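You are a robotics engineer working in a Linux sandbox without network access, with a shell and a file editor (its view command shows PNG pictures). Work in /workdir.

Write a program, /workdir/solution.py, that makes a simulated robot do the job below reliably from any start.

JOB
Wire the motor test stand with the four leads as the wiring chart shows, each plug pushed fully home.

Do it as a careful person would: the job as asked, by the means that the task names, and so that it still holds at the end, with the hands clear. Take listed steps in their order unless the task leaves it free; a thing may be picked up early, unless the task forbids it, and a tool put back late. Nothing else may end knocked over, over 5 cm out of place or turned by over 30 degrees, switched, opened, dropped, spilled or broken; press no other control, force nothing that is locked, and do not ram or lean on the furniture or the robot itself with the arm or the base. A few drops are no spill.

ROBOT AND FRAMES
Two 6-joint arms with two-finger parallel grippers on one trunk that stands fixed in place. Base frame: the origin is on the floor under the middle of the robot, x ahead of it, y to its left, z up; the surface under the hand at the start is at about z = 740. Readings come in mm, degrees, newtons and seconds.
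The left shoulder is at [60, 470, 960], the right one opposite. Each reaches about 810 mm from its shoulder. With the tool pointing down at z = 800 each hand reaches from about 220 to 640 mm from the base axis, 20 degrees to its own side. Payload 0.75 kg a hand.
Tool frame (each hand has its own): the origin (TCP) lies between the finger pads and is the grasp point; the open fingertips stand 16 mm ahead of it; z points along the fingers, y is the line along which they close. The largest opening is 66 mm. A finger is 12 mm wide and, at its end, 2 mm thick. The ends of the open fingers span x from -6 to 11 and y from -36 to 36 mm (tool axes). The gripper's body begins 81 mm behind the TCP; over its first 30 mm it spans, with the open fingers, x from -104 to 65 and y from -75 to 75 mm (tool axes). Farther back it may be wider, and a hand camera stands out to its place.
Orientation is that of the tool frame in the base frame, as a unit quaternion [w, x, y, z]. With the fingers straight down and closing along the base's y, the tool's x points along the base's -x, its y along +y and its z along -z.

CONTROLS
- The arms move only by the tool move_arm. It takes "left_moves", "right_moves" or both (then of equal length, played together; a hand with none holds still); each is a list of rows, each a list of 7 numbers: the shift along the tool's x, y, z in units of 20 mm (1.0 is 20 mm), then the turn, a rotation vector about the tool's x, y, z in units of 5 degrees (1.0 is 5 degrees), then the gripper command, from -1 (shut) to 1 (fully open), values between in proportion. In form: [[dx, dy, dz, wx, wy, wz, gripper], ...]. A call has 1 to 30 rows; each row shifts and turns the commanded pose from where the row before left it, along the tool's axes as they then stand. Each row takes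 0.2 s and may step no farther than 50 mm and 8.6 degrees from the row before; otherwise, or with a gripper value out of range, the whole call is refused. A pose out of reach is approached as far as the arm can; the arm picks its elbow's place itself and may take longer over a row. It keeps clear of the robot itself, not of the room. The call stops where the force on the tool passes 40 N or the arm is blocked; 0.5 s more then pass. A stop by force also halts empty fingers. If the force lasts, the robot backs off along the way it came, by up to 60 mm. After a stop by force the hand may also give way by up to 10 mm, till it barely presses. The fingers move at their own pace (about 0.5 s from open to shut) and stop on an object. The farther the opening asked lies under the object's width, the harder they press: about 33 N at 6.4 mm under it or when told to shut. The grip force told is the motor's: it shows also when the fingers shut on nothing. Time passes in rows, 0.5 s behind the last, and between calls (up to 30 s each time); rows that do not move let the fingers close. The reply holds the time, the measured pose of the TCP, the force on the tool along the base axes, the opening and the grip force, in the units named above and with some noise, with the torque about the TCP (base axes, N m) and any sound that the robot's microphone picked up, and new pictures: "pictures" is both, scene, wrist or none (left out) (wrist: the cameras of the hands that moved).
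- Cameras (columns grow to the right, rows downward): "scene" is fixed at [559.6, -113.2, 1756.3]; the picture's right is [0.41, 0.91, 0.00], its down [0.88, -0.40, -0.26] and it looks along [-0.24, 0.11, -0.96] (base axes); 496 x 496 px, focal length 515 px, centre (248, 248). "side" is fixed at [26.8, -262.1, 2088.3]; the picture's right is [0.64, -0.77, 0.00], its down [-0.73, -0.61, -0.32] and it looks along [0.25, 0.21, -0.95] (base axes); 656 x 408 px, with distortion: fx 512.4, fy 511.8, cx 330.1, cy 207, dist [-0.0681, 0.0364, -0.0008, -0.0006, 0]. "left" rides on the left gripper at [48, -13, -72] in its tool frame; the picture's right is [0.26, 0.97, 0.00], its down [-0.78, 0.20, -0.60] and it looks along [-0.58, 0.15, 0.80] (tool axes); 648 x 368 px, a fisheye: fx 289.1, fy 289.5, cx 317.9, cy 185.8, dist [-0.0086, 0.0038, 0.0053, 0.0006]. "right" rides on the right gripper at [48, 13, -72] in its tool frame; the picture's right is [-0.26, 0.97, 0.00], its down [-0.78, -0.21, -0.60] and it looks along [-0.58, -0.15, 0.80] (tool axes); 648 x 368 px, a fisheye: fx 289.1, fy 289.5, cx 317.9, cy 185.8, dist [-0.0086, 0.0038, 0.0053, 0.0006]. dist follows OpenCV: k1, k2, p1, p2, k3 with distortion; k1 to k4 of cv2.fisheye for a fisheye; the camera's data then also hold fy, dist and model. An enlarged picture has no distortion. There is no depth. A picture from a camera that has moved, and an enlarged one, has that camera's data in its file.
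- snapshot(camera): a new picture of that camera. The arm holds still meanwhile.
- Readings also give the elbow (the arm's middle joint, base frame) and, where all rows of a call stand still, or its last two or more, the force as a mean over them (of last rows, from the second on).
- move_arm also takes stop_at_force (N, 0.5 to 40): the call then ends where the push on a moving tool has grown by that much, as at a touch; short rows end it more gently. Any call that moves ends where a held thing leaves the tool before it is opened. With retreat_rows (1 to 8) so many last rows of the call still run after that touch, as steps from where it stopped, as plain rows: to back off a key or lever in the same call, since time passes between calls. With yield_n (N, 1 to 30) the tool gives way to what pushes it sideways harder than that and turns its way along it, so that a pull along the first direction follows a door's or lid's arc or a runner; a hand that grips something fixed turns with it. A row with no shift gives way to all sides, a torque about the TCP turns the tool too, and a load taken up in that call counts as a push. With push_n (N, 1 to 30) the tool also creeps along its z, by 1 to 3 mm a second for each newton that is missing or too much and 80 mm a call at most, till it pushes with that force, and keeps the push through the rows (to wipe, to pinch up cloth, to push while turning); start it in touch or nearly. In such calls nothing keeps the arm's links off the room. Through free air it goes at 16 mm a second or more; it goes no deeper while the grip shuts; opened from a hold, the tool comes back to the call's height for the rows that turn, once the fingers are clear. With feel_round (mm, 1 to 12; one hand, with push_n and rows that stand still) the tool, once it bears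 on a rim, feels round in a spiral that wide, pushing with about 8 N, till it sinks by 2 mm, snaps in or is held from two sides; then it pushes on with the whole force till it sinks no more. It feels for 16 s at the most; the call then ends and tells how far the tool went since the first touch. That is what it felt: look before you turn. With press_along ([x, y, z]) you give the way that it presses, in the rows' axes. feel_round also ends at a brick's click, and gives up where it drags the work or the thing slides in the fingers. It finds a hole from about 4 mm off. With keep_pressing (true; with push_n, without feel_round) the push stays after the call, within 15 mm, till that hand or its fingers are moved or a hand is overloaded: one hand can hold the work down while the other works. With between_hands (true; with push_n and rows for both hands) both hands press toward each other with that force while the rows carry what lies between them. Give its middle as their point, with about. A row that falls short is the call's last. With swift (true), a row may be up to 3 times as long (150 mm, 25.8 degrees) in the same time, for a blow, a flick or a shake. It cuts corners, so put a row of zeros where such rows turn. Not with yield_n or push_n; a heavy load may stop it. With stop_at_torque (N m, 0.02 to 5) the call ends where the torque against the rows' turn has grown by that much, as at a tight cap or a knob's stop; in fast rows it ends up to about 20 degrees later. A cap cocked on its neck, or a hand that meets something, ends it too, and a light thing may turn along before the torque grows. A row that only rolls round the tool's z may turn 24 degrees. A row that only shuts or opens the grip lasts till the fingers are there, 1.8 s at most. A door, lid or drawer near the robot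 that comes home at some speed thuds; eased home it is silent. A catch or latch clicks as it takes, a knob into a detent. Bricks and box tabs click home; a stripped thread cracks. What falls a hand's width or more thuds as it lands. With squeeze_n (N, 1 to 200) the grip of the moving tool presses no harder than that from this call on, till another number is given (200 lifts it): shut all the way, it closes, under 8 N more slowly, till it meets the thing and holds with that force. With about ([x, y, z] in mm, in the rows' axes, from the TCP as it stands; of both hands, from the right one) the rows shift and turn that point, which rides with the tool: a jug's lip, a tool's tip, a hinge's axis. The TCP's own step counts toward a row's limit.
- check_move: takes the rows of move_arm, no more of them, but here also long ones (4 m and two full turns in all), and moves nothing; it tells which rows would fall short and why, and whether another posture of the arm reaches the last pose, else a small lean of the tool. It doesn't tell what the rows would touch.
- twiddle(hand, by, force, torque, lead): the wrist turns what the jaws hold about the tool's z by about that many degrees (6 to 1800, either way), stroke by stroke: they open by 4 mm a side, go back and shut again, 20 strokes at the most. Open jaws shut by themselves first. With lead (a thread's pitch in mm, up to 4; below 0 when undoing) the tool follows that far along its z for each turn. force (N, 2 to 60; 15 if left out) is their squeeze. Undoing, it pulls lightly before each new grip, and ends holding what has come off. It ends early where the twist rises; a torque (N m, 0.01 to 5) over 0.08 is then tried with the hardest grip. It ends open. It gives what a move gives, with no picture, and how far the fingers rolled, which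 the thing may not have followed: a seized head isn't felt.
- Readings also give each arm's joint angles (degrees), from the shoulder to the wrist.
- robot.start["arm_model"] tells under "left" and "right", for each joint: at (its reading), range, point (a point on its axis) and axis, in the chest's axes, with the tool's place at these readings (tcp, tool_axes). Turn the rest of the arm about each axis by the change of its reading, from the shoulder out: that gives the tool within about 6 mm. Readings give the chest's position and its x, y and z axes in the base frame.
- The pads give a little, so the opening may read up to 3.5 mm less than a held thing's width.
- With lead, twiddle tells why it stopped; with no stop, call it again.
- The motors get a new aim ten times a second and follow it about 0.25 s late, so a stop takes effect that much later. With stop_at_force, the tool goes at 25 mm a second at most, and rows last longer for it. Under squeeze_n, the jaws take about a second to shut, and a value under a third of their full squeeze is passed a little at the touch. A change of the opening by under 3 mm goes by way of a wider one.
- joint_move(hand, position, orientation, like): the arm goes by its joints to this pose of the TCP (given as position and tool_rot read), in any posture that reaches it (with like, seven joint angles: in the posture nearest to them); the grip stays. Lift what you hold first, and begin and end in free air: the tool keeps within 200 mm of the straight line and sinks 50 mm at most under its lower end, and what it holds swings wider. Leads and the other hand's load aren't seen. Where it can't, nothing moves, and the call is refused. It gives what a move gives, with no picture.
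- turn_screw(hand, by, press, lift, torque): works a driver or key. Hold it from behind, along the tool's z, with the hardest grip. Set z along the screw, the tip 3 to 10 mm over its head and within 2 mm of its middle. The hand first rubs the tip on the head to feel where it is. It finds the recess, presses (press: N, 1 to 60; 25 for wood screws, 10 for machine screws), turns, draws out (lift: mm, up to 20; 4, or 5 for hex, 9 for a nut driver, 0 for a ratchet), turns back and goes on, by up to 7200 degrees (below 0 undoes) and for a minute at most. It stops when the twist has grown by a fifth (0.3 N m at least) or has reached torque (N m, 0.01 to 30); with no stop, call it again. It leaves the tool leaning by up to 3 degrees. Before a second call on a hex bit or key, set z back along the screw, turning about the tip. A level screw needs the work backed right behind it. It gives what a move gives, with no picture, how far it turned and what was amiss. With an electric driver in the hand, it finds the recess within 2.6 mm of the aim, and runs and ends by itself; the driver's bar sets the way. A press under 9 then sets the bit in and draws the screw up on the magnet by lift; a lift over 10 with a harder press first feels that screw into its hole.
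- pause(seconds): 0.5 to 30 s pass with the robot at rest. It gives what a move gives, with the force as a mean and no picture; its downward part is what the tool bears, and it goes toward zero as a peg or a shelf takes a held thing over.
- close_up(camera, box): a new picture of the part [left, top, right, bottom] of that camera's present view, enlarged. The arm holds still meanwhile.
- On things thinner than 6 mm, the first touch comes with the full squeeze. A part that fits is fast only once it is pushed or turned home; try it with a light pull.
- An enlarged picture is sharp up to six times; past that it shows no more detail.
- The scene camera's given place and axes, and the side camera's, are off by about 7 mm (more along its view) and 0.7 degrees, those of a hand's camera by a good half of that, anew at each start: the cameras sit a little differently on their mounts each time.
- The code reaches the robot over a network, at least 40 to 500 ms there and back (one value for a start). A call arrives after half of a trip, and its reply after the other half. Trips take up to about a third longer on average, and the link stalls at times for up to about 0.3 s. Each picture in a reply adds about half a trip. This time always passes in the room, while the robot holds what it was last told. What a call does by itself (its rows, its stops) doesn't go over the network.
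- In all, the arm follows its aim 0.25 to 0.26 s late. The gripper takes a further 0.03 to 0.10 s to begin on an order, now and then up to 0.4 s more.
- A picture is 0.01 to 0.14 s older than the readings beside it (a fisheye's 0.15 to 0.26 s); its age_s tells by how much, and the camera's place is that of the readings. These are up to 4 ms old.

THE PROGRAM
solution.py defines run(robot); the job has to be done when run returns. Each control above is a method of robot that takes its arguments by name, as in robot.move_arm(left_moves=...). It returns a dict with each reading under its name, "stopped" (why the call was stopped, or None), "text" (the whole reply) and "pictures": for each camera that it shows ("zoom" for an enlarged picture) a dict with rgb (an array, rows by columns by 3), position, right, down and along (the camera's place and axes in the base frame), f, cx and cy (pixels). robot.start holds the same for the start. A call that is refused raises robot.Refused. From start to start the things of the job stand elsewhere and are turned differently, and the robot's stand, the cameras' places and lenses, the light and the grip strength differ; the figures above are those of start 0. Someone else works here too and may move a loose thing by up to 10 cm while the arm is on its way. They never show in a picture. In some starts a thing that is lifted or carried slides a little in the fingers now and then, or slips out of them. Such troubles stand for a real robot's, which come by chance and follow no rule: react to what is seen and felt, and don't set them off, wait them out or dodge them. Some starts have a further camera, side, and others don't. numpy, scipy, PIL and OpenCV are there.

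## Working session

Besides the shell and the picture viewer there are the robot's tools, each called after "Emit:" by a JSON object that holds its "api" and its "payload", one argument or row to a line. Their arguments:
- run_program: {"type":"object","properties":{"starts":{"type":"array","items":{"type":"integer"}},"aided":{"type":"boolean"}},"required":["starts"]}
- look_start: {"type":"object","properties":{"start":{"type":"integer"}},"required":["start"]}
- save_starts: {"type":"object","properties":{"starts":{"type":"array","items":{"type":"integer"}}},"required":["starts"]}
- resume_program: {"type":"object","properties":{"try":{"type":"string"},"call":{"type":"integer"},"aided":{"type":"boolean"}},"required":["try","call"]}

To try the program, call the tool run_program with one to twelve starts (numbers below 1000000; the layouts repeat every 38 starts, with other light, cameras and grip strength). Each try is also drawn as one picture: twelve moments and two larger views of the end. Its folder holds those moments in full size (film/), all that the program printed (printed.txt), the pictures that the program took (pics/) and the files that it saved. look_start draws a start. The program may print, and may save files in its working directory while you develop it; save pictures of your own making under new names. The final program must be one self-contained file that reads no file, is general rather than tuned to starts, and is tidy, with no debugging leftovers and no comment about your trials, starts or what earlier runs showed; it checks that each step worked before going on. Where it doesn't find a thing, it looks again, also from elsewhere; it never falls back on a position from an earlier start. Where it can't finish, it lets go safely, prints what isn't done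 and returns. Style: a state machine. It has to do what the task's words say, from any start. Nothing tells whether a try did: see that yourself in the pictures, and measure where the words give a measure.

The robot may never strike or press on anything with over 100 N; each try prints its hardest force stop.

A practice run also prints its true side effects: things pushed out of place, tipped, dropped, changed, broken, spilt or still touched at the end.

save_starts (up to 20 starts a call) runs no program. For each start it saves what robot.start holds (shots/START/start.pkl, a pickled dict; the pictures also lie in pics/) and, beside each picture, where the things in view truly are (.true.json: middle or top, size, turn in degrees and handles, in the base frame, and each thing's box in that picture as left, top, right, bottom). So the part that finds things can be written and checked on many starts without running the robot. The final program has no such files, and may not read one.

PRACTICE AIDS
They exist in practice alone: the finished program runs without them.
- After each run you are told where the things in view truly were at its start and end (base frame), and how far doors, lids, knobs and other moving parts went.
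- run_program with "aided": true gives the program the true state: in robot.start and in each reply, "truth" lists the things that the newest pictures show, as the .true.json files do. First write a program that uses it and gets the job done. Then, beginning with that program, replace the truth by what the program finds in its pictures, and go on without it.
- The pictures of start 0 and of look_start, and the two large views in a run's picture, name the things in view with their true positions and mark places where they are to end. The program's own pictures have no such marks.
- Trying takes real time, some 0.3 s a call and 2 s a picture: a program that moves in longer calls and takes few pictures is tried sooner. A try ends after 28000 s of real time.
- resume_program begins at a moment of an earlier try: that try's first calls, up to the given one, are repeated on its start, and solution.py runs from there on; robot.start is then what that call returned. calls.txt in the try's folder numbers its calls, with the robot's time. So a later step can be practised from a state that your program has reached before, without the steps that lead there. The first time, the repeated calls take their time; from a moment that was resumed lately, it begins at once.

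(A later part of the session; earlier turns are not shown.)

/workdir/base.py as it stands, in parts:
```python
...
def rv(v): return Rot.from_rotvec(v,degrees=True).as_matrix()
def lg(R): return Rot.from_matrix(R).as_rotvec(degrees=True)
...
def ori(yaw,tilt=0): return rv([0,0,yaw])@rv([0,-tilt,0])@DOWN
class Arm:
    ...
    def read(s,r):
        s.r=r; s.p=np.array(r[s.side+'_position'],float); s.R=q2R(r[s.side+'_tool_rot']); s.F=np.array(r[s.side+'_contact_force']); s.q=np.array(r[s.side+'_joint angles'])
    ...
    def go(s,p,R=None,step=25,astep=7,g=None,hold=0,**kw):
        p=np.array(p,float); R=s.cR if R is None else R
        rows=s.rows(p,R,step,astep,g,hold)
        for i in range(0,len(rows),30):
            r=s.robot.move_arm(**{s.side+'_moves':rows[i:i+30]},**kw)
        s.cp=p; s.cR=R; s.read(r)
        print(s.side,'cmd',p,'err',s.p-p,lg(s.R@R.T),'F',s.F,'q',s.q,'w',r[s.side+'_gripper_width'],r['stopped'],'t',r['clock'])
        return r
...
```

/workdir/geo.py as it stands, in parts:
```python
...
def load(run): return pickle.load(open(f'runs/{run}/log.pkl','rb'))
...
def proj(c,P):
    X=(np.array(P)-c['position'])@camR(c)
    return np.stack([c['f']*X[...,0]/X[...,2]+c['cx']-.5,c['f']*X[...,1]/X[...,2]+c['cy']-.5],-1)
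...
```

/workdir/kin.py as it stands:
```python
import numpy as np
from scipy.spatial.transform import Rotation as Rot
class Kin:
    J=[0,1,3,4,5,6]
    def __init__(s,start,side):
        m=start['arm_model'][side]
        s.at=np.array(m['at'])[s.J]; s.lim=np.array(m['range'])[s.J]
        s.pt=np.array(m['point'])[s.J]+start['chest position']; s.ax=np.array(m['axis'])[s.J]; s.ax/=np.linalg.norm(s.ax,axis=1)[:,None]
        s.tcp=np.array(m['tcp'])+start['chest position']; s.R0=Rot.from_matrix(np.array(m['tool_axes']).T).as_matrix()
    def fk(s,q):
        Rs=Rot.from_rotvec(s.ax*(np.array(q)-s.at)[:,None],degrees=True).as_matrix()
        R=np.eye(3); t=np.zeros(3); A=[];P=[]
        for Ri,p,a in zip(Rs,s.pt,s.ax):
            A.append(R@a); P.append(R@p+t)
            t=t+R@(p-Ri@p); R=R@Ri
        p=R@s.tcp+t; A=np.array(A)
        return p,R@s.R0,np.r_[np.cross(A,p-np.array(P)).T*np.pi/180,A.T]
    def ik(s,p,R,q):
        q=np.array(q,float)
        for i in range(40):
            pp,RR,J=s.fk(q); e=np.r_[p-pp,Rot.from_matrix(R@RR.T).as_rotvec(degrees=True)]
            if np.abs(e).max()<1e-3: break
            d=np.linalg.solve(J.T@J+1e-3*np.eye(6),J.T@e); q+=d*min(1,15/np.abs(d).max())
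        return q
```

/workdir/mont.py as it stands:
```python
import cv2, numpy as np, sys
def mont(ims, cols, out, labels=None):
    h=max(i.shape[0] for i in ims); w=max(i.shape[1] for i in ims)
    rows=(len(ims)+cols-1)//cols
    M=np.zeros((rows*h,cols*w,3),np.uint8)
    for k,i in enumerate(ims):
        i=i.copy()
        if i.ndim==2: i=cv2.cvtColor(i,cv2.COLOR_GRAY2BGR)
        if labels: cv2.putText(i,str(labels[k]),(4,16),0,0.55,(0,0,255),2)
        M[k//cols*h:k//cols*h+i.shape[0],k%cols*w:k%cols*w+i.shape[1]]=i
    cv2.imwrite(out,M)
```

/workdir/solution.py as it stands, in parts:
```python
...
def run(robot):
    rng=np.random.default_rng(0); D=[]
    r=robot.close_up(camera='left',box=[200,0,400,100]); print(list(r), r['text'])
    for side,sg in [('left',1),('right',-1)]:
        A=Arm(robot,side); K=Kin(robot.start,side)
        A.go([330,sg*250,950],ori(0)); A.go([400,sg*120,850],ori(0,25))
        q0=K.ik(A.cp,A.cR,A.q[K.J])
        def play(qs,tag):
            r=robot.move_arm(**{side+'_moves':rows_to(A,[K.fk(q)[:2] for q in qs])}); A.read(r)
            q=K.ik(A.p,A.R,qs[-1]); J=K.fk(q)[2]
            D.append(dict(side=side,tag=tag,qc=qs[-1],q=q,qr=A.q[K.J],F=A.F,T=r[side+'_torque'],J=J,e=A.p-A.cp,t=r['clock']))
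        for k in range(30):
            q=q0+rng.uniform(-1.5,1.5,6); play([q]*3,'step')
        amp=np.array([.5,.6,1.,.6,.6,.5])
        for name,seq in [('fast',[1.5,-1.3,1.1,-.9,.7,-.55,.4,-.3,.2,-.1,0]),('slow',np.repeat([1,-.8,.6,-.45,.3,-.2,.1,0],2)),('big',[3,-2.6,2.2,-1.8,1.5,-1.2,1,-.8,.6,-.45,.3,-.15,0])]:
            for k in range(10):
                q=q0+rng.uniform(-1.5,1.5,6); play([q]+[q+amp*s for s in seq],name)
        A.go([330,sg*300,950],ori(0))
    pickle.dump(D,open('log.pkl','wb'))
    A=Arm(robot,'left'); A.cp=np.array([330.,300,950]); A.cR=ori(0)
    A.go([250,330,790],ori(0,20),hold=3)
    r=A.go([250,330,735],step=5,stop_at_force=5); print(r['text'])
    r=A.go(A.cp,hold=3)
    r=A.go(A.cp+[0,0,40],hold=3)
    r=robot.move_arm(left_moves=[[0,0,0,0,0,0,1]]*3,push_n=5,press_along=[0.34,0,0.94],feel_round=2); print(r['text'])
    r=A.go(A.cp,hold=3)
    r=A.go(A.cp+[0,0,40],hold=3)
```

Emit:
{"api": "run_program", "payload": {
  "starts": [9,1]
}}

```text
start 9: the program crashed; ended at 124 s after 54 calls; force stops 0; side effects: none; picture: runs/006_start9/film.png
truly, at the start (base frame, mm): orange lead middle [433.0, -62.0, 745.0]; orange plug middle [455.0, 140.0, 750.0], turned -8.0 degrees; orange plug middle [428.0, -265.0, 750.0], turned -177.0 degrees; grey lead middle [362.0, 140.0, 744.0]; grey plug middle [340.0, 321.0, 748.0], turned 10.0 degrees; grey plug middle [368.0, -42.0, 748.0], turned -179.0 degrees; yellow lead middle [330.0, -37.0, 743.0]; yellow plug middle [310.0, 213.0, 748.0], turned 11.0 degrees; yellow plug middle [317.0, -289.0, 748.0], turned 176.0 degrees; green lead middle [398.0, -81.0, 743.0]; green plug middle [410.0, 231.0, 747.0], turned -2.0 degrees; green plug middle [384.0,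 -393.0, 747.0], turned 177.0 degrees
truly, at the end (base frame, mm): orange lead middle [433.0, -62.0, 745.0]; orange plug middle [455.0, 140.0, 750.0], turned -8.0 degrees; orange plug middle [428.0, -265.0, 750.0], turned -177.0 degrees; grey lead middle [362.0, 140.0, 744.0]; grey plug middle [340.0, 321.0, 748.0], turned 10.0 degrees; grey plug middle [368.0, -42.0, 748.0], turned -179.0 degrees; yellow lead middle [330.0, -37.0, 743.0]; yellow plug middle [310.0, 213.0, 748.0], turned 11.0 degrees; yellow plug middle [317.0, -289.0, 748.0], turned 176.0 degrees; green lead middle [398.0, -81.0, 743.0]; green plug middle [410.0, 231.0, 747.0], turned -2.0 degrees; green plug middle [384.0, -393.0, 747.0], turned 177.0 degrees; wiring chart middle [778.0, 140.0, 873.0], turned -89.0 degrees
['stopped', 'text', '2.62 times; it has an f, cx and cy of its own', 'pictures'] 2.62 times; it has an f, cx and cy of its own
left cmd [330. 250. 950.] err [-0.4 -1.  -0.1] [0.23 0.34 0.11] F [ 6.8 -6.4  0.2] q [ 39.3   2.    0.  109.1   0.1  69.3  39.4] w 66.0 None t 2.5
left cmd [400. 120. 850.] err [-1.4  4.5  2.5] [-0.05  0.76  0.22] F [-4.3  7.6  2.5] q [ 53.5  25.6   0.   99.  -28.4  44.1  72.3] w 66.0 None t 4.9
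Traceback (most recent call last):
  File "solution.py", line 97, in run
    q=q0+rng.uniform(-1.5,1.5,6); play([q]+[q+amp*s for s in seq],name)
                                  ~~~~^^^^^^^^^^^^^^^^^^^^^^^^^^^^^^^^^
  File "solution.py", line 89, in play
    r=robot.move_arm(**{side+'_moves':rows_to(A,[K.fk(q)[:2] for q in qs])}); A.read(r)
Refused: row 3 steps farther than a row can; nothing moved

start 1: the program crashed; ended at 112 s after 54 calls; force stops 0; side effects: none; picture: runs/006_start1/film.png
truly, at the start (base frame, mm): orange lead middle [406.0, -189.0, 745.0]; orange plug middle [404.0, 14.0, 750.0], turned 0.0 degrees; orange plug middle [404.0, -392.0, 750.0], turned 180.0 degrees; grey lead middle [406.0, 85.0, 744.0]; grey plug middle [355.0, 261.0, 748.0], turned 15.0 degrees; grey plug middle [455.0, -90.0, 748.0], turned -164.0 degrees; yellow lead middle [265.0, -106.0, 743.0]; yellow plug middle [201.0, 139.0, 748.0], turned 14.0 degrees; yellow plug middle [327.0, -351.0, 748.0], turned -166.0 degrees; green lead middle [345.0, -160.0, 743.0]; green plug middle [427.0, 141.0, 747.0], turned -21.0 degrees; green plug middle [285.0, -466.0, 747.0], turned 170.0 degrees; wiring chart middle [731.0, 0.0, 873.0], turned -89.0 degrees
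truly, at the end (base frame, mm): orange lead middle [406.0, -189.0, 745.0]; orange plug middle [404.0, 14.0, 750.0], turned 0.0 degrees; orange plug middle [404.0, -392.0, 750.0], turned 180.0 degrees; grey lead middle [406.0, 85.0, 744.0]; grey plug middle [355.0, 261.0, 748.0], turned 15.0 degrees; grey plug middle [455.0, -90.0, 748.0], turned -164.0 degrees; yellow lead middle [265.0, -106.0, 743.0]; yellow plug middle [201.0, 139.0, 748.0], turned 14.0 degrees; yellow plug middle [327.0, -351.0, 748.0], turned -166.0 degrees; green lead middle [345.0, -160.0, 743.0]; green plug middle [427.0, 141.0, 747.0], turned -21.0 degrees; green plug middle [285.0, -466.0, 747.0], turned 170.0 degrees; wiring chart middle [731.0, 0.0, 873.0], turned -89.0 degrees
['stopped', 'text', '2.62 times; it has an f, cx and cy of its own', 'pictures'] 2.62 times; it has an f, cx and cy of its own
left cmd [330. 250. 950.] err [-0.1 -3.1 -0.4] [-0.34  0.11  0.  ] F [ 6.3 -6.1  0.5] q [ 39.4   2.1   0.  109.1   0.3  68.8  39.3] w 65.9 None t 2.2
left cmd [400. 120. 850.] err [-1.3  3.9  2.1] [0.06 0.51 0.25] F [-6.   7.5  2. ] q [ 53.6  25.8   0.   98.9 -28.7  44.1  72.6] w 65.9 None t 4.4
Traceback (most recent call last):
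  File "solution.py", line 97, in run
    q=q0+rng.uniform(-1.5,1.5,6); play([q]+[q+amp*s for s in seq],name)
                                  ~~~~^^^^^^^^^^^^^^^^^^^^^^^^^^^^^^^^^
  File "solution.py", line 89, in play
    r=robot.move_arm(**{side+'_moves':rows_to(A,[K.fk(q)[:2] for q in qs])}); A.read(r)
Refused: row 3 steps farther than a row can; nothing moved
```

```bash
cd /workdir; sed -i "s/,('big',\[3,-2.6,2.2,-1.8,1.5,-1.2,1,-.8,.6,-.45,.3,-.15,0\])/,('short',[1.2,-.9,.6,-.35,.15,0])/" solution.py
```

```text
(no output)
```

Emit:
{"api": "run_program", "payload": {
  "starts": [9,1]
}}

```text
start 9: the program ran to its end; ended at 321 s after 134 calls; force stops 0; side effects: none; picture: runs/007_start9/film.png
truly, at the start (base frame, mm): orange lead middle [433.0, -62.0, 745.0]; orange plug middle [455.0, 140.0, 750.0], turned -8.0 degrees; orange plug middle [428.0, -265.0, 750.0], turned -177.0 degrees; grey lead middle [362.0, 140.0, 744.0]; grey plug middle [340.0, 321.0, 748.0], turned 10.0 degrees; grey plug middle [368.0, -42.0, 748.0], turned -179.0 degrees; yellow lead middle [330.0, -37.0, 743.0]; yellow plug middle [310.0, 213.0, 748.0], turned 11.0 degrees; yellow plug middle [317.0, -289.0, 748.0], turned 176.0 degrees; green lead middle [398.0, -81.0, 743.0]; green plug middle [410.0, 231.0, 747.0], turned -2.0 degrees; green plug middle [384.0, -393.0, 747.0], turned 177.0 degrees
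truly, at the end (base frame, mm): orange lead middle [433.0, -62.0, 745.0]; orange plug middle [455.0, 140.0, 750.0], turned -8.0 degrees; orange plug middle [428.0, -265.0, 750.0], turned -177.0 degrees; grey lead middle [362.0, 140.0, 744.0]; grey plug middle [340.0, 321.0, 748.0], turned 10.0 degrees; grey plug middle [368.0, -42.0, 748.0], turned -179.0 degrees; yellow lead middle [330.0, -37.0, 743.0]; yellow plug middle [310.0, 213.0, 748.0], turned 11.0 degrees; yellow plug middle [317.0, -289.0, 748.0], turned 176.0 degrees; green lead middle [398.0, -81.0, 743.0]; green plug middle [410.0, 231.0, 747.0], turned -2.0 degrees; green plug middle [384.0, -393.0, 747.0], turned 177.0 degrees
 300.6
clock: 300.6
left_position: [254.0, 327.6, 789.8]
left_tool_rot: [0.178, -0.001, 0.984, -0.007]
left_contact_force: [1.0, -0.5, 3.6]
left_torque: [0.11, 0.0, 0.05]
left_gripper_width: 66.0
left_grip_force: 0.1
left_joint angles: [48.3, 3.3, 0.0, 155.2, -64.7, 16.1, 110.3]
left_elbow: [111.0, 413.0, 1256.1]
left hand out of reach, approached as far as the arm can: row 2 (row 2: the arm would meet the robot's body; short by 4.0 mm and 0.0 degrees)
right_position: [329.5, -298.8, 948.6]
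right_tool_rot: [0.0, -0.001, 1.0, 0.005]
right_contact_force: [5.8, 4.9, -0.6]
right_torque: [0.01, -0.15, -0.11]
right_gripper_width: 66.0
right_grip_force: 0.0
right_joint angles: [32.1, -3.5, 0.0, 116.0, 0.6, 67.2, 31.8]
right_elbow: [95.1, -448.1, 1263.0]
left joints allow a turn about the tool's z of: [0.0, -40.0]
chest position: [-0.0, -0.2, 960.0]
chest axes: [[1.0, 0.0, 0.0], [0.0, 1.0, 0.0], [0.0, 0.0, 1.0]]
left cmd [250. 330. 735.] err [ 3.7 -2.2 54.4] [-0.79 -0.39 -0.14] F [0.8 0.2 3. ] q [ 48.3   3.4   0.  155.2 -64.7  16.1 110.3] w 66.0 None t 302.3
left cmd [250. 330. 775.] err [-0.9  4.2 48.5] [-0.04  0.08  0.23] F [ 0.5  1.5 -6.7] q [ 48.3  -7.1   0.  154.8 -39.2  23.8  83.5] w 66.0 None t 304.2
clock: 317.0
left_position: [254.2, 328.5, 786.4]
left_tool_rot: [0.18, 0.0, 0.984, -0.007]
left_contact_force: [-0.2, -0.6, 2.4]
left_mean force: [0.48, -0.34, 2.96]
left_torque: [0.09, -0.03, 0.01]
left_gripper_width: 66.0
left_grip_force: 0.1
left_joint angles: [48.4, 4.3, 0.0, 155.4, -69.6, 15.8, 115.2]
left_elbow: [113.9, 408.8, 1254.9]
left hand out of reach, approached as far as the arm can: row 3 (row 3: the arm would meet the robot's body; short by 0.0 mm and 0.0 degrees)
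right_position: [328.8, -299.5, 948.8]
right_tool_rot: [0.0, 0.0, 1.0, 0.005]
right_contact_force: [2.6, 1.2, -0.8]
right_mean force: [2.77, 2.54, -1.0]
right_torque: [0.0, -0.07, -0.05]
right_gripper_width: 66.0
right_grip_force: 0.0
right_joint angles: [32.0, -3.7, 0.0, 116.1, 0.6, 67.3, 31.7]
right_elbow: [94.1, -448.9, 1262.9]
left joints allow a turn about the tool's z of: [0.0, -30.0]
chest position: [-0.0, -0.2, 960.0]
chest axes: [[1.0, 0.0, 0.0], [0.0, 1.0, 0.0], [0.0, 0.0, 1.0]]
left cmd [250. 330. 775.] err [ 4.  -1.4 11.4] [-0.79 -0.73 -0.14] F [-0.4 -0.3  2.7] q [ 48.4   4.3   0.  155.5 -69.6  15.8 115.2] w 66.0 None t 318.7
left cmd [250. 330. 815.] err [-0.6  3.6  7.2] [0.   0.08 0.  ] F [-0.9  0.3 -6.2] q [ 48.4  -6.7   0.  154.8 -39.8  23.4  83.9] w 66.0 None t 320.6

start 1: the program ran to its end; ended at 291 s after 134 calls; force stops 0; side effects: none; picture: runs/007_start1/film.png
truly, at the start (base frame, mm): orange lead middle [406.0, -189.0, 745.0]; orange plug middle [404.0, 14.0, 750.0], turned 0.0 degrees; orange plug middle [404.0, -392.0, 750.0], turned 180.0 degrees; grey lead middle [406.0, 85.0, 744.0]; grey plug middle [355.0, 261.0, 748.0], turned 15.0 degrees; grey plug middle [455.0, -90.0, 748.0], turned -164.0 degrees; yellow lead middle [265.0, -106.0, 743.0]; yellow plug middle [201.0, 139.0, 748.0], turned 14.0 degrees; yellow plug middle [327.0, -351.0, 748.0], turned -166.0 degrees; green lead middle [345.0, -160.0, 743.0]; green plug middle [427.0, 141.0, 747.0], turned -21.0 degrees; green plug middle [285.0, -466.0, 747.0], turned 170.0 degrees; wiring chart middle [731.0, 0.0, 873.0], turned -89.0 degrees
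truly, at the end (base frame, mm): orange lead middle [406.0, -189.0, 745.0]; orange plug middle [404.0, 14.0, 750.0], turned 0.0 degrees; orange plug middle [404.0, -392.0, 750.0], turned 180.0 degrees; grey lead middle [406.0, 85.0, 744.0]; grey plug middle [355.0, 261.0, 748.0], turned 15.0 degrees; grey plug middle [455.0, -90.0, 748.0], turned -164.0 degrees; yellow lead middle [265.0, -106.0, 743.0]; yellow plug middle [201.0, 139.0, 748.0], turned 14.0 degrees; yellow plug middle [327.0, -351.0, 748.0], turned -166.0 degrees; green lead middle [345.0, -160.0, 743.0]; green plug middle [427.0, 141.0, 747.0], turned -21.0 degrees; green plug middle [285.0, -466.0, 747.0], turned 170.0 degrees
clock: 272.3
left_position: [254.9, 325.3, 789.5]
left_tool_rot: [0.181, -0.003, 0.984, -0.009]
left_contact_force: [0.3, 0.1, 2.9]
left_torque: [0.07, -0.02, -0.02]
left_gripper_width: 65.9
left_grip_force: 0.0
left_joint angles: [48.8, 3.7, 0.0, 154.9, -66.0, 16.2, 112.2]
left_elbow: [112.1, 411.0, 1256.0]
left hand out of reach, approached as far as the arm can: row 2 (row 2: the arm would meet the robot's body; short by 5.0 mm and 0.0 degrees)
right_position: [330.0, -298.4, 949.5]
right_tool_rot: [0.0, 0.0, 1.0, 0.004]
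right_contact_force: [4.2, 3.3, 0.0]
right_torque: [-0.04, 0.0, -0.07]
right_gripper_width: 65.9
right_grip_force: 0.0
right_joint angles: [32.2, -3.4, 0.0, 115.7, 0.4, 67.5, 32.0]
right_elbow: [94.9, -447.9, 1263.1]
left joints allow a turn about the tool's z of: [0.0, -30.0]
chest position: [-0.1, 0.1, 959.9]
chest axes: [[1.0, 0.0, 0.0], [0.0, 1.0, 0.0], [0.0, 0.0, 1.0]]
left cmd [250. 330. 735.] err [ 4.7 -4.5 54.4] [-0.94 -0.73  0.07] F [ 1.1 -0.5  2.6] q [ 48.8   3.7   0.  154.9 -66.1  16.2 112.3] w 65.9 None t 273.8
left cmd [250. 330. 775.] err [-1.7  2.  48.8] [-0.06  0.08  0.34] F [-1.   2.2 -5.5] q [ 48.9  -7.    0.  154.6 -39.   23.9  83.9] w 65.9 None t 275.4
clock: 288.0
left_position: [253.7, 326.4, 788.9]
left_tool_rot: [0.18, -0.002, 0.984, -0.008]
left_contact_force: [1.2, 0.5, 3.1]
left_mean force: [0.75, 0.12, 2.83]
left_torque: [0.05, -0.03, -0.06]
left_gripper_width: 65.9
left_grip_force: 0.1
left_joint angles: [48.8, 3.7, 0.0, 155.1, -66.4, 16.2, 112.7]
left_elbow: [112.1, 410.8, 1255.9]
left hand out of reach, approached as far as the arm can: row 3 (row 3: the arm would meet the robot's body; short by 0.0 mm and 0.0 degrees)
right_position: [329.0, -299.0, 949.3]
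right_tool_rot: [-0.001, 0.0, 1.0, 0.004]
right_contact_force: [1.8, 1.6, -0.2]
right_mean force: [3.56, 2.86, -0.17]
right_torque: [-0.02, 0.01, -0.02]
right_gripper_width: 65.9
right_grip_force: 0.1
right_joint angles: [32.2, -3.6, 0.0, 115.9, 0.5, 67.5, 32.0]
right_elbow: [94.9, -447.9, 1263.1]
left joints allow a turn about the tool's z of: [0.0, -30.0]
chest position: [-0.1, 0.1, 959.9]
chest axes: [[1.0, 0.0, 0.0], [0.0, 1.0, 0.0], [0.0, 0.0, 1.0]]
left cmd [250. 330. 775.] err [ 3.6 -3.6 13.9] [-0.94 -0.62  0.07] F [ 1.1 -0.2  3. ] q [ 48.8   3.7   0.  155.1 -66.4  16.2 112.7] w 65.9 None t 289.4
left cmd [250. 330. 815.] err [-1.8  1.8  8.6] [-0.13  0.08  0.09] F [-1.2  0.5 -6.2] q [ 48.8  -7.    0.  154.7 -39.   23.8  83.6] w 65.9 None t 291.0
```

```bash
cd /workdir; python3 - <<'E'
from geo import *
for run in ['007_start9','007_start1']:
  D=load(run)
  for side in ['left','right']:
    d=[x for x in D if x['side']==side]
    e=np.array([x['q']-x['qc'] for x in d]); q=np.array([x['q'] for x in d]); tag=np.array([x['tag'] for x in d]); t=np.array([x['t'] for x in d])
    dq=np.r_[np.zeros((1,6)),np.diff(q,axis=0)]
    print(run,side)
    m=tag=='step'
    print(' up  ',np.array([e[m&(dq[:,j]>.3),j].mean() for j in range(6)]),np.array([e[m&(dq[:,j]>.3),j].std() for j in range(6)]))
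    print(' down',np.array([e[m&(dq[:,j]<-.3),j].mean() for j in range(6)]),np.array([e[m&(dq[:,j]<-.3),j].std() for j in range(6)]))
    tau=np.array([x['J'][:3].T@x['F']*180/np.pi/1000+x['J'][3:].T@x['T'] for x in d])
    print(' Kp',np.array([np.polyfit(e[m,j],tau[m,j],1) for j in range(6)]).T.tolist().__repr__()[:0],np.array([np.polyfit(e[m,j],tau[m,j],1) for j in range(6)]).T.ravel(), np.array([np.std(e[m,j]-np.polyval(np.polyfit(tau[m,j],e[m,j],1),tau[m,j])) for j in range(6)]))
    for g in ['step','fast','slow','short']:
        m=tag==g; E=np.array([x['e'] for x in d])[m]
        print(' ',g,e[m].mean(0),e[m].std(0),E.mean(0),E.std(0),np.diff(t[m]).mean())
E
```

```text
007_start9 left
 up   [-0.3  -0.48 -0.55  0.33  0.4  -0.59] [0.14 0.12 0.27 0.14 0.26 0.27]
 down [ 0.15  0.86  0.18  0.46  0.49 -0.19] [0.12 0.18 0.2  0.26 0.27 0.24]
 Kp  [ 0.45  1.76  3.76  0.32 -0.31  0.18  0.07 -0.07  0.99 -0.13  0.02  0.08] [0.25 0.39 0.27 0.21 0.25 0.25]
  step [-0.12  0.18 -0.28  0.39  0.4  -0.4 ] [0.26 0.62 0.42 0.22 0.25 0.34] [ 0.39  0.66 -0.7 ] [2.1  2.87 5.49] 1.4482758620689655
  fast [-0.04  0.31 -0.08  0.31  0.3  -0.42] [0.11 0.31 0.18 0.16 0.25 0.19] [-0.73  1.13 -2.62] [1.   0.85 2.97] 3.255555555555556
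  slow [-0.14  0.27  0.17  0.14  0.04 -0.14] [0.1  0.15 0.21 0.14 0.21 0.25] [-0.4   2.19 -3.27] [0.91 1.05 1.13] 4.2666666666666675
  short [-0.06  0.17  0.27  0.19  0.07 -0.29] [0.08 0.33 0.18 0.17 0.2  0.26] [-1.21  2.06 -3.02] [0.49 0.94 3.02] 2.2333333333333343
007_start9 right
 up   [-0.29 -0.54 -0.54  0.2   0.04 -0.28] [0.11 0.12 0.25 0.22 0.25 0.38]
 down [0.18 0.69 0.49 0.29 0.21 0.22] [0.13 0.21 0.35 0.21 0.22 0.23]
 Kp  [ 1.26  1.93  3.33  0.17 -0.    0.13 -0.04  0.43  0.39  0.02  0.28  0.01] [0.22 0.38 0.29 0.23 0.23 0.3 ]
  step [-0.1  -0.04  0.07  0.24  0.11 -0.05] [0.25 0.55 0.48 0.23 0.23 0.35] [-0.16 -1.01 -0.32] [2.53 2.7  5.31] 1.441379310344828
  fast [0.02 0.01 0.05 0.15 0.08 0.01] [0.09 0.22 0.12 0.2  0.15 0.21] [-0.68 -0.27 -0.47] [0.81 0.68 1.71] 3.2444444444444462
  slow [-0.    0.09  0.03  0.08  0.14  0.09] [0.07 0.22 0.18 0.22 0.21 0.23] [-0.48 -0.67 -0.98] [0.74 0.74 1.7 ] 4.255555555555556
  short [ 0.07 -0.14  0.32  0.11  0.12  0.05] [0.08 0.3  0.16 0.2  0.19 0.15] [-1.76 -1.23 -0.61] [1.09 0.77 2.64] 2.233333333333336
007_start1 left
 up   [-0.27 -0.59 -0.23  0.15 -0.05 -0.31] [0.08 0.23 0.18 0.12 0.22 0.31]
 down [0.07 0.63 0.54 0.22 0.   0.11] [0.1  0.15 0.18 0.27 0.17 0.32]
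 Kp  [ 0.83  2.    4.25  0.04  2.41  0.17  0.08  0.33 -0.57 -0.02 -0.14  0.03] [0.19 0.36 0.23 0.22 0.17 0.3 ]
  step [-0.13 -0.    0.11  0.23 -0.01 -0.16] [0.2  0.55 0.41 0.22 0.18 0.38] [-0.05  1.04 -0.82] [1.87 3.07 5.28] 1.2206896551724138
  fast [-0.05  0.11  0.15  0.2  -0.04 -0.15] [0.1  0.34 0.23 0.12 0.23 0.12] [-0.72  0.97 -1.88] [0.94 1.04 1.93] 3.0222222222222217
  slow [-0.14  0.1   0.25  0.22  0.05 -0.1 ] [0.07 0.18 0.2  0.1  0.18 0.15] [-0.71  2.24 -2.34] [0.71 1.32 1.34] 4.022222222222222
  short [ 0.1   0.21  0.26  0.14 -0.14 -0.04] [0.09 0.33 0.18 0.12 0.19 0.15] [-1.96  0.45 -3.18] [0.79 1.32 2.94] 2.0333333333333345
007_start1 right
 up   [-0.23 -0.31 -0.35  0.03  0.07 -0.22] [0.12 0.15 0.27 0.18 0.23 0.19]
 down [0.18 0.99 0.32 0.16 0.19 0.34] [0.09 0.02 0.21 0.16 0.14 0.19]
 Kp  [ 1.07  1.97  3.54 -0.01  1.19  0.18 -0.06  0.03  0.38  0.06 -0.07 -0.01] [0.2  0.37 0.29 0.19 0.2  0.28]
  step [-0.04  0.24 -0.    0.09  0.13  0.1 ] [0.22 0.54 0.4  0.19 0.21 0.36] [-0.3  -0.95 -2.18] [2.26 2.25 5.03] 1.220689655172414
  fast [ 0.01  0.2  -0.02  0.17  0.16 -0.04] [0.1  0.17 0.2  0.16 0.16 0.26] [-0.71 -0.62 -1.85] [0.97 1.23 1.24] 3.022222222222224
  slow [-0.02  0.23  0.03  0.15  0.28  0.05] [0.08 0.13 0.13 0.17 0.23 0.18] [-0.82 -1.47 -2.35] [1.04 0.97 0.99] 4.022222222222221
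  short [-0.02  0.16  0.15  0.17  0.14 -0.06] [0.09 0.29 0.2  0.17 0.19 0.15] [-1.09 -1.43 -2.37] [0.84 1.   2.39] 2.0444444444444483
```

```bash
cd /workdir; cat base.py kin.py > solution.py; cat >> solution.py <<'E'
import re
def chk(A,poses):
    rows=[]; cp,cR=A.cp,A.cR
    for p,R in poses:
        rows.append([float(x) for x in [*(cR.T@(p-cp)/20),*(lg(cR.T@R)/5),A.g]]); cp=p; cR=R
    return A.robot.check_move(**{A.side+'_moves':rows})['text']
def run(robot):
    A=Arm(robot,'left'); B=Arm(robot,'right'); K=Kin(robot.start,'left')
    B.go([330,-330,1000],ori(0))
    A.go([330,250,950],ori(0)); A.go([400,120,850],ori(0,25))
    for k in range(14):
        A.read(robot.pause(seconds=0.5)); print('pause',A.p-A.cp,A.q,A.r['clock'])
    for k in range(14):
        A.read(robot.move_arm(left_moves=[[0,0,0,0,0,0,1]])); print('zero',A.p-A.cp,A.q,A.r['clock'])
    A.go([330,250,900],ori(0))
    for yaw,tilt,roll in [(90,0,0),(90,15,0),(90,30,0),(90,15,15),(90,15,30),(-90,15,0),(-90,30,0),(0,0,0),(0,25,0),(0,-20,0),(70,20,0),(110,20,0)]:
        out=[]
        for y in [50,150,250,350,450]:
            R=rv([0,roll,0])@ori(yaw,tilt)
            t=chk(A,[(np.array([330.,y,850]),R)]+[(np.array([x,y,758.]),R) for x in range(400,130,-10)])
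            m=re.search(r'row (\d+): ([^;]*); short by ([\d.]+)',t)
            rr=re.search(r'short: rows? ([^(]*)',t)
            out.append((y,rr.group(1) if rr else t[:40],m.group(2)[-14:] if m else ''))
        print(yaw,tilt,roll,out)
    print(t)
E
```

```text
(no output)
```

Emit:
{"api": "run_program", "payload": {
  "starts": [4]
}}

```text
start 4: the program ran to its end; ended at 50 s after 92 calls; force stops 0; side effects: none; picture: runs/008_start4/film.png
truly, at the start (base frame, mm): orange lead middle [369.0, -143.0, 745.0]; orange plug middle [360.0, 60.0, 750.0], turned 2.0 degrees; orange plug middle [375.0, -346.0, 750.0], turned -178.0 degrees; grey lead middle [361.0, 162.0, 745.0]; grey plug middle [425.0, 331.0, 748.0], turned -16.0 degrees; grey plug middle [255.0, 17.0, 749.0], turned 136.0 degrees; yellow lead middle [323.0, -14.0, 743.0]; yellow plug middle [294.0, 237.0, 748.0], turned 6.0 degrees; yellow plug middle [348.0, -266.0, 748.0], turned -174.0 degrees; green lead middle [239.0, 35.0, 743.0]; green plug middle [289.0, 343.0, 747.0], turned -9.0 degrees; green plug middle [186.0, -273.0, 747.0], turned 171.0 degrees
truly, at the end (base frame, mm): orange lead middle [369.0, -143.0, 745.0]; orange plug middle [360.0, 60.0, 750.0], turned 2.0 degrees; orange plug middle [375.0, -346.0, 750.0], turned -178.0 degrees; grey lead middle [361.0, 162.0, 745.0]; grey plug middle [425.0, 331.0, 748.0], turned -16.0 degrees; grey plug middle [255.0, 17.0, 749.0], turned 136.0 degrees; yellow lead middle [323.0, -14.0, 743.0]; yellow plug middle [294.0, 237.0, 748.0], turned 6.0 degrees; yellow plug middle [348.0, -266.0, 748.0], turned -174.0 degrees; green lead middle [239.0, 35.0, 743.0]; green plug middle [289.0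, 343.0, 747.0], turned -9.0 degrees; green plug middle [186.0, -273.0, 747.0], turned 171.0 degrees; wiring chart middle [726.0, 44.0, 873.0], turned -87.0 degrees
ot's body"), (350, '18, 19, 20, 21, 22, 23, 24, 25, 26, 27, 28 ', "e robot's body"), (450, '18, 19, 20, 21, 22, 23, 24, 25, 26, 27, 28 ', "e robot's body")]
-90 30 0 [(50, '18, 19, 20, 21, 22, 23, 24, 25, 26, 27, 28 ', "e robot's body"), (150, '18, 19, 20, 21, 22, 23, 24, 25, 26, 27, 28 ', "e robot's body"), (250, '18, 19, 20, 21, 22, 23, 24, 25, 26, 27, 28 ', "e robot's body"), (350, '18, 19, 20, 21, 22, 23, 24, 25, 26, 27, 28 ', "e robot's body"), (450, '18, 19, 20, 21, 22, 23, 24, 25, 26, 27, 28 ', "e robot's body")]
0 0 0 [(50, '23, 24, 25, 26, 27, 28 ', "e robot's body"), (150, '20, 21, 22, 23, 24, 25, 26, 27, 28 ', "e robot's body"), (250, '20, 21, 22, 23, 24, 25, 26, 27, 28 ', "e robot's body"), (350, '19, 20, 21, 22, 23, 24, 25, 26, 27, 28 ', "e robot's body"), (450, '19, 20, 21, 22, 23, 24, 25, 26, 27, 28 ', "e robot's body")]
0 25 0 [(50, '16, 17, 18, 19, 20, 21, 22, 23, 24, 25, 26, 27, 28 ', "e robot's body"), (150, '16, 17, 18, 19, 20, 21, 22, 23, 24, 25, 26, 27, 28 ', "e robot's body"), (250, '16, 17, 18, 19, 20, 21, 22, 23, 24, 25, 26, 27, 28 ', "e robot's body"), (350, '16, 17, 18, 19, 20, 21, 22, 23, 24, 25, 26, 27, 28 ', "e robot's body"), (450, '2, 3, 4, 5, 6, 7, 8, 9, 10, 11, 12, 13, 14, 15, 16, 17, 18, 19, 20, 21, 22, 23, 24, 25, 26, 27, 28 ', 'm this posture')]
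0 -20 0 [(50, '24, 25, 26, 27, 28 ', "e robot's body"), (150, '24, 25, 26, 27, 28 ', "e robot's body"), (250, '24, 25, 26, 27, 28 ', "e robot's body"), (350, '24, 25, 26, 27, 28 ', "e robot's body"), (450, '23, 24, 25, 26, 27, 28 ', "e robot's body")]
70 20 0 [(50, '17, 18, 19, 20, 21, 22, 23, 24, 25, 26, 27, 28 ', "e robot's body"), (150, '17, 18, 19, 20, 21, 22, 23, 24, 25, 26, 27, 28 ', "e robot's body"), (250, '17, 18, 19, 20, 21, 22, 23, 24, 25, 26, 27, 28 ', "e robot's body"), (350, '17, 18, 19, 20, 21, 22, 23, 24, 25, 26, 27, 28 ', "e robot's body"), (450, '17, 18, 19, 20, 21, 22, 23, 24, 25, 26, 27, 28 ', "e robot's body")]
110 20 0 [(50, '2, 18, 19, 20, 21, 22, 23, 24, 25, 26, 27, 28 ', ' the shoulder)'), (150, '19, 20, 21, 22, 23, 24, 25, 26, 27, 28 ', "e robot's body"), (250, '19, 20, 21, 22, 23, 24, 25, 26, 27, 28 ', "e robot's body"), (350, '19, 20, 21, 22, 23, 24, 25, 26, 27, 28 ', "e robot's body"), (450, '19, 20, 21, 22, 23, 24, 25, 26, 27, 28 ', "e robot's body")]
left hand would fall short: row 19, 20, 21, 22, 23, 24, 25, 26, 27, 28 (row 19: the arm would meet the robot's body; short by 12.0 mm and 0.0 degrees; no clear posture reaches the last pose from here)
```

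```bash
cd /workdir; head -31 runs/008_start4/printed.txt | cut -c1-120; python3 - <<'E'
import re
for l in open('runs/008_start4/printed.txt').readlines()[31:43]:
    h,r=l.split('[',1); r=eval('['+r); o=[]
    for y,rows,why in r:
        n=[int(a) for a in re.findall(r'\d+',rows)]; ok=[400-10*(k-2) for k in range(2,29) if k not in n]
        o.append((y,min(ok) if ok else None))
    print(h,o)
E
```

```text
right cmd [ 330. -330. 1000.] err [-0.6  2.4 -1. ] [ 0.23  0.46 -0.23] F [7.3 5.1 2.6] q [ 27.5  -8.8   0.  111.7   0.4 
left cmd [330. 250. 950.] err [-0.6 -1.7 -0.2] [-0.11  0.34  0.  ] F [ 5.  -4.9  0.3] q [ 39.3   2.    0.  109.1   0.4  
left cmd [400. 120. 850.] err [-0.6  1.7  2.9] [-0.05  0.65  0.22] F [-5.3  7.8  2.7] q [ 53.6  26.    0.   98.2 -28.3  
pause [0.5 1.5 2.7] [ 53.6  26.1   0.   98.2 -28.8  44.3  72.6] 8.4
pause [0.6 1.2 2.8] [ 53.6  26.1   0.   98.2 -28.8  44.3  72.6] 9.6
pause [0.7 1.  2.8] [ 53.6  26.1   0.   98.1 -28.8  44.3  72.6] 10.8
pause [0.8 0.8 2.9] [ 53.6  26.1   0.   98.1 -28.8  44.3  72.6] 12.0
pause [0.8 0.6 2.9] [ 53.6  26.1   0.   98.1 -28.8  44.2  72.6] 13.1
pause [0.9 0.5 3. ] [ 53.6  26.2   0.   98.  -28.8  44.2  72.6] 14.3
pause [0.9 0.3 3. ] [ 53.7  26.2   0.   98.  -28.8  44.2  72.6] 15.5
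pause [0.8 0.  3.1] [ 53.7  26.2   0.   98.  -28.8  44.2  72.6] 16.7
pause [ 0.9 -0.3  3.1] [ 53.7  26.2   0.   98.  -28.8  44.2  72.6] 17.9
pause [ 0.9 -0.4  3.1] [ 53.7  26.2   0.   98.  -28.9  44.2  72.6] 19.1
pause [ 0.9 -0.5  3.1] [ 53.7  26.2   0.   97.9 -28.9  44.2  72.6] 20.3
pause [ 1.  -0.6  3.1] [ 53.7  26.2   0.   97.9 -28.9  44.2  72.6] 21.4
pause [ 1.1 -0.7  3.1] [ 53.7  26.2   0.   97.9 -28.9  44.2  72.6] 22.6
pause [ 1.1 -0.8  3. ] [ 53.7  26.3   0.   97.9 -28.9  44.2  72.7] 23.8
zero [ 1.1 -0.9  3. ] [ 53.7  26.3   0.   97.9 -28.9  44.2  72.7] 24.7
zero [ 1.1 -0.9  3. ] [ 53.7  26.3   0.   97.9 -28.9  44.2  72.7] 25.6
zero [ 1.1 -1.   3. ] [ 53.7  26.3   0.   97.9 -28.9  44.2  72.7] 26.5
zero [ 1.1 -1.   3. ] [ 53.7  26.3   0.   97.9 -28.9  44.2  72.7] 27.4
zero [ 1.1 -1.1  2.9] [ 53.7  26.3   0.   97.8 -28.9  44.2  72.7] 28.2
zero [ 1.1 -1.2  3. ] [ 53.7  26.3   0.   97.8 -28.9  44.2  72.7] 29.2
zero [ 1.1 -1.2  3. ] [ 53.7  26.3   0.   97.8 -28.9  44.2  72.7] 30.1
zero [ 1.1 -1.2  3. ] [ 53.7  26.3   0.   97.8 -28.9  44.2  72.7] 30.9
zero [ 1.1 -1.3  2.9] [ 53.7  26.3   0.   97.8 -28.9  44.2  72.7] 31.8
zero [ 1.1 -1.3  2.9] [ 53.7  26.3   0.   97.8 -28.9  44.2  72.7] 32.7
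zero [ 1.1 -1.4  2.9] [ 53.7  26.3   0.   97.8 -28.9  44.2  72.7] 33.8
zero [ 1.1 -1.4  2.8] [ 53.7  26.3   0.   97.8 -28.9  44.2  72.7] 34.7
zero [ 1.1 -1.4  2.8] [ 53.7  26.4   0.   97.8 -28.9  44.2  72.7] 35.6
zero [ 1.1 -1.5  2.8] [ 53.8  26.4   0.   97.8 -28.9  44.2  72.7] 36.5Traceback (most recent call last):
  File "<stdin>", line 3, in <module>
  File "<string>", line 1
    [330. 250. 900.] err [-0.3 -4.4 -2. ] [-0.23  0.23 -0.11] F [ 4.7 -6.5 -0.8] q [ 39.6   6.5   0.  114.2   0.4  59.3  39.2] w 66.0 None t 38.7
     ^^^^^^^^^
SyntaxError: invalid syntax. Perhaps you forgot a comma?
```

```bash
cd /workdir; python3 - <<'E'
import re
for l in open('runs/008_start4/printed.txt').readlines()[32:44]:
    h,r=l.split('[',1); r=eval('['+r); o=[]
    for y,rows,why in r:
        n=[int(a) for a in re.findall(r'\d+',rows)]; ok=[400-10*(k-2) for k in range(2,29) if k not in n]
        o.append((y,min(ok) if ok else None))
    print(h,o)
E
python3 - <<'E'
from geo import *
import json
ims=[]
for k in [14,12,15,9]:
    c=pickle.load(open(f'shots/{k}/start.pkl','rb'))['pictures']['scene']
    im=cv2.resize((255*(c['rgb'][...,::-1]/255.)**.6).astype(np.uint8),None,fx=1.5,fy=1.5)
    for x,z,col in [(150,740,(0,0,255)),(170,800,(0,255,0)),(170,840,(255,0,0))]:
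        u=(proj(c,np.array([[x,y,z] for y in np.linspace(-600,600,25)]))*1.5).astype(int)
        for p in u: cv2.circle(im,tuple(int(a) for a in p),2,col,-1)
    ims.append(im)
mont(ims,2,'v/a.png')
E
```

```text
90 0 0  [(50, 240), (150, 240), (250, 250), (350, 250), (450, 250)]
90 15 0  [(50, 250), (150, 250), (250, 250), (350, 250), (450, 250)]
90 30 0  [(50, 250), (150, 250), (250, 250), (350, 250), (450, 250)]
90 15 15  [(50, 230), (150, 230), (250, 230), (350, 230), (450, 230)]
90 15 30  [(50, 220), (150, 220), (250, 220), (350, 220), (450, 220)]
-90 15 0  [(50, 250), (150, 250), (250, 250), (350, 250), (450, 250)]
-90 30 0  [(50, 250), (150, 250), (250, 250), (350, 250), (450, 250)]
0 0 0  [(50, 200), (150, 230), (250, 230), (350, 240), (450, 240)]
0 25 0  [(50, 270), (150, 270), (250, 270), (350, 270), (450, None)]
0 -20 0  [(50, 190), (150, 190), (250, 190), (350, 190), (450, 200)]
70 20 0  [(50, 260), (150, 260), (250, 260), (350, 260), (450, 260)]
110 20 0  [(50, 250), (150, 240), (250, 240), (350, 240), (450, 240)]
```

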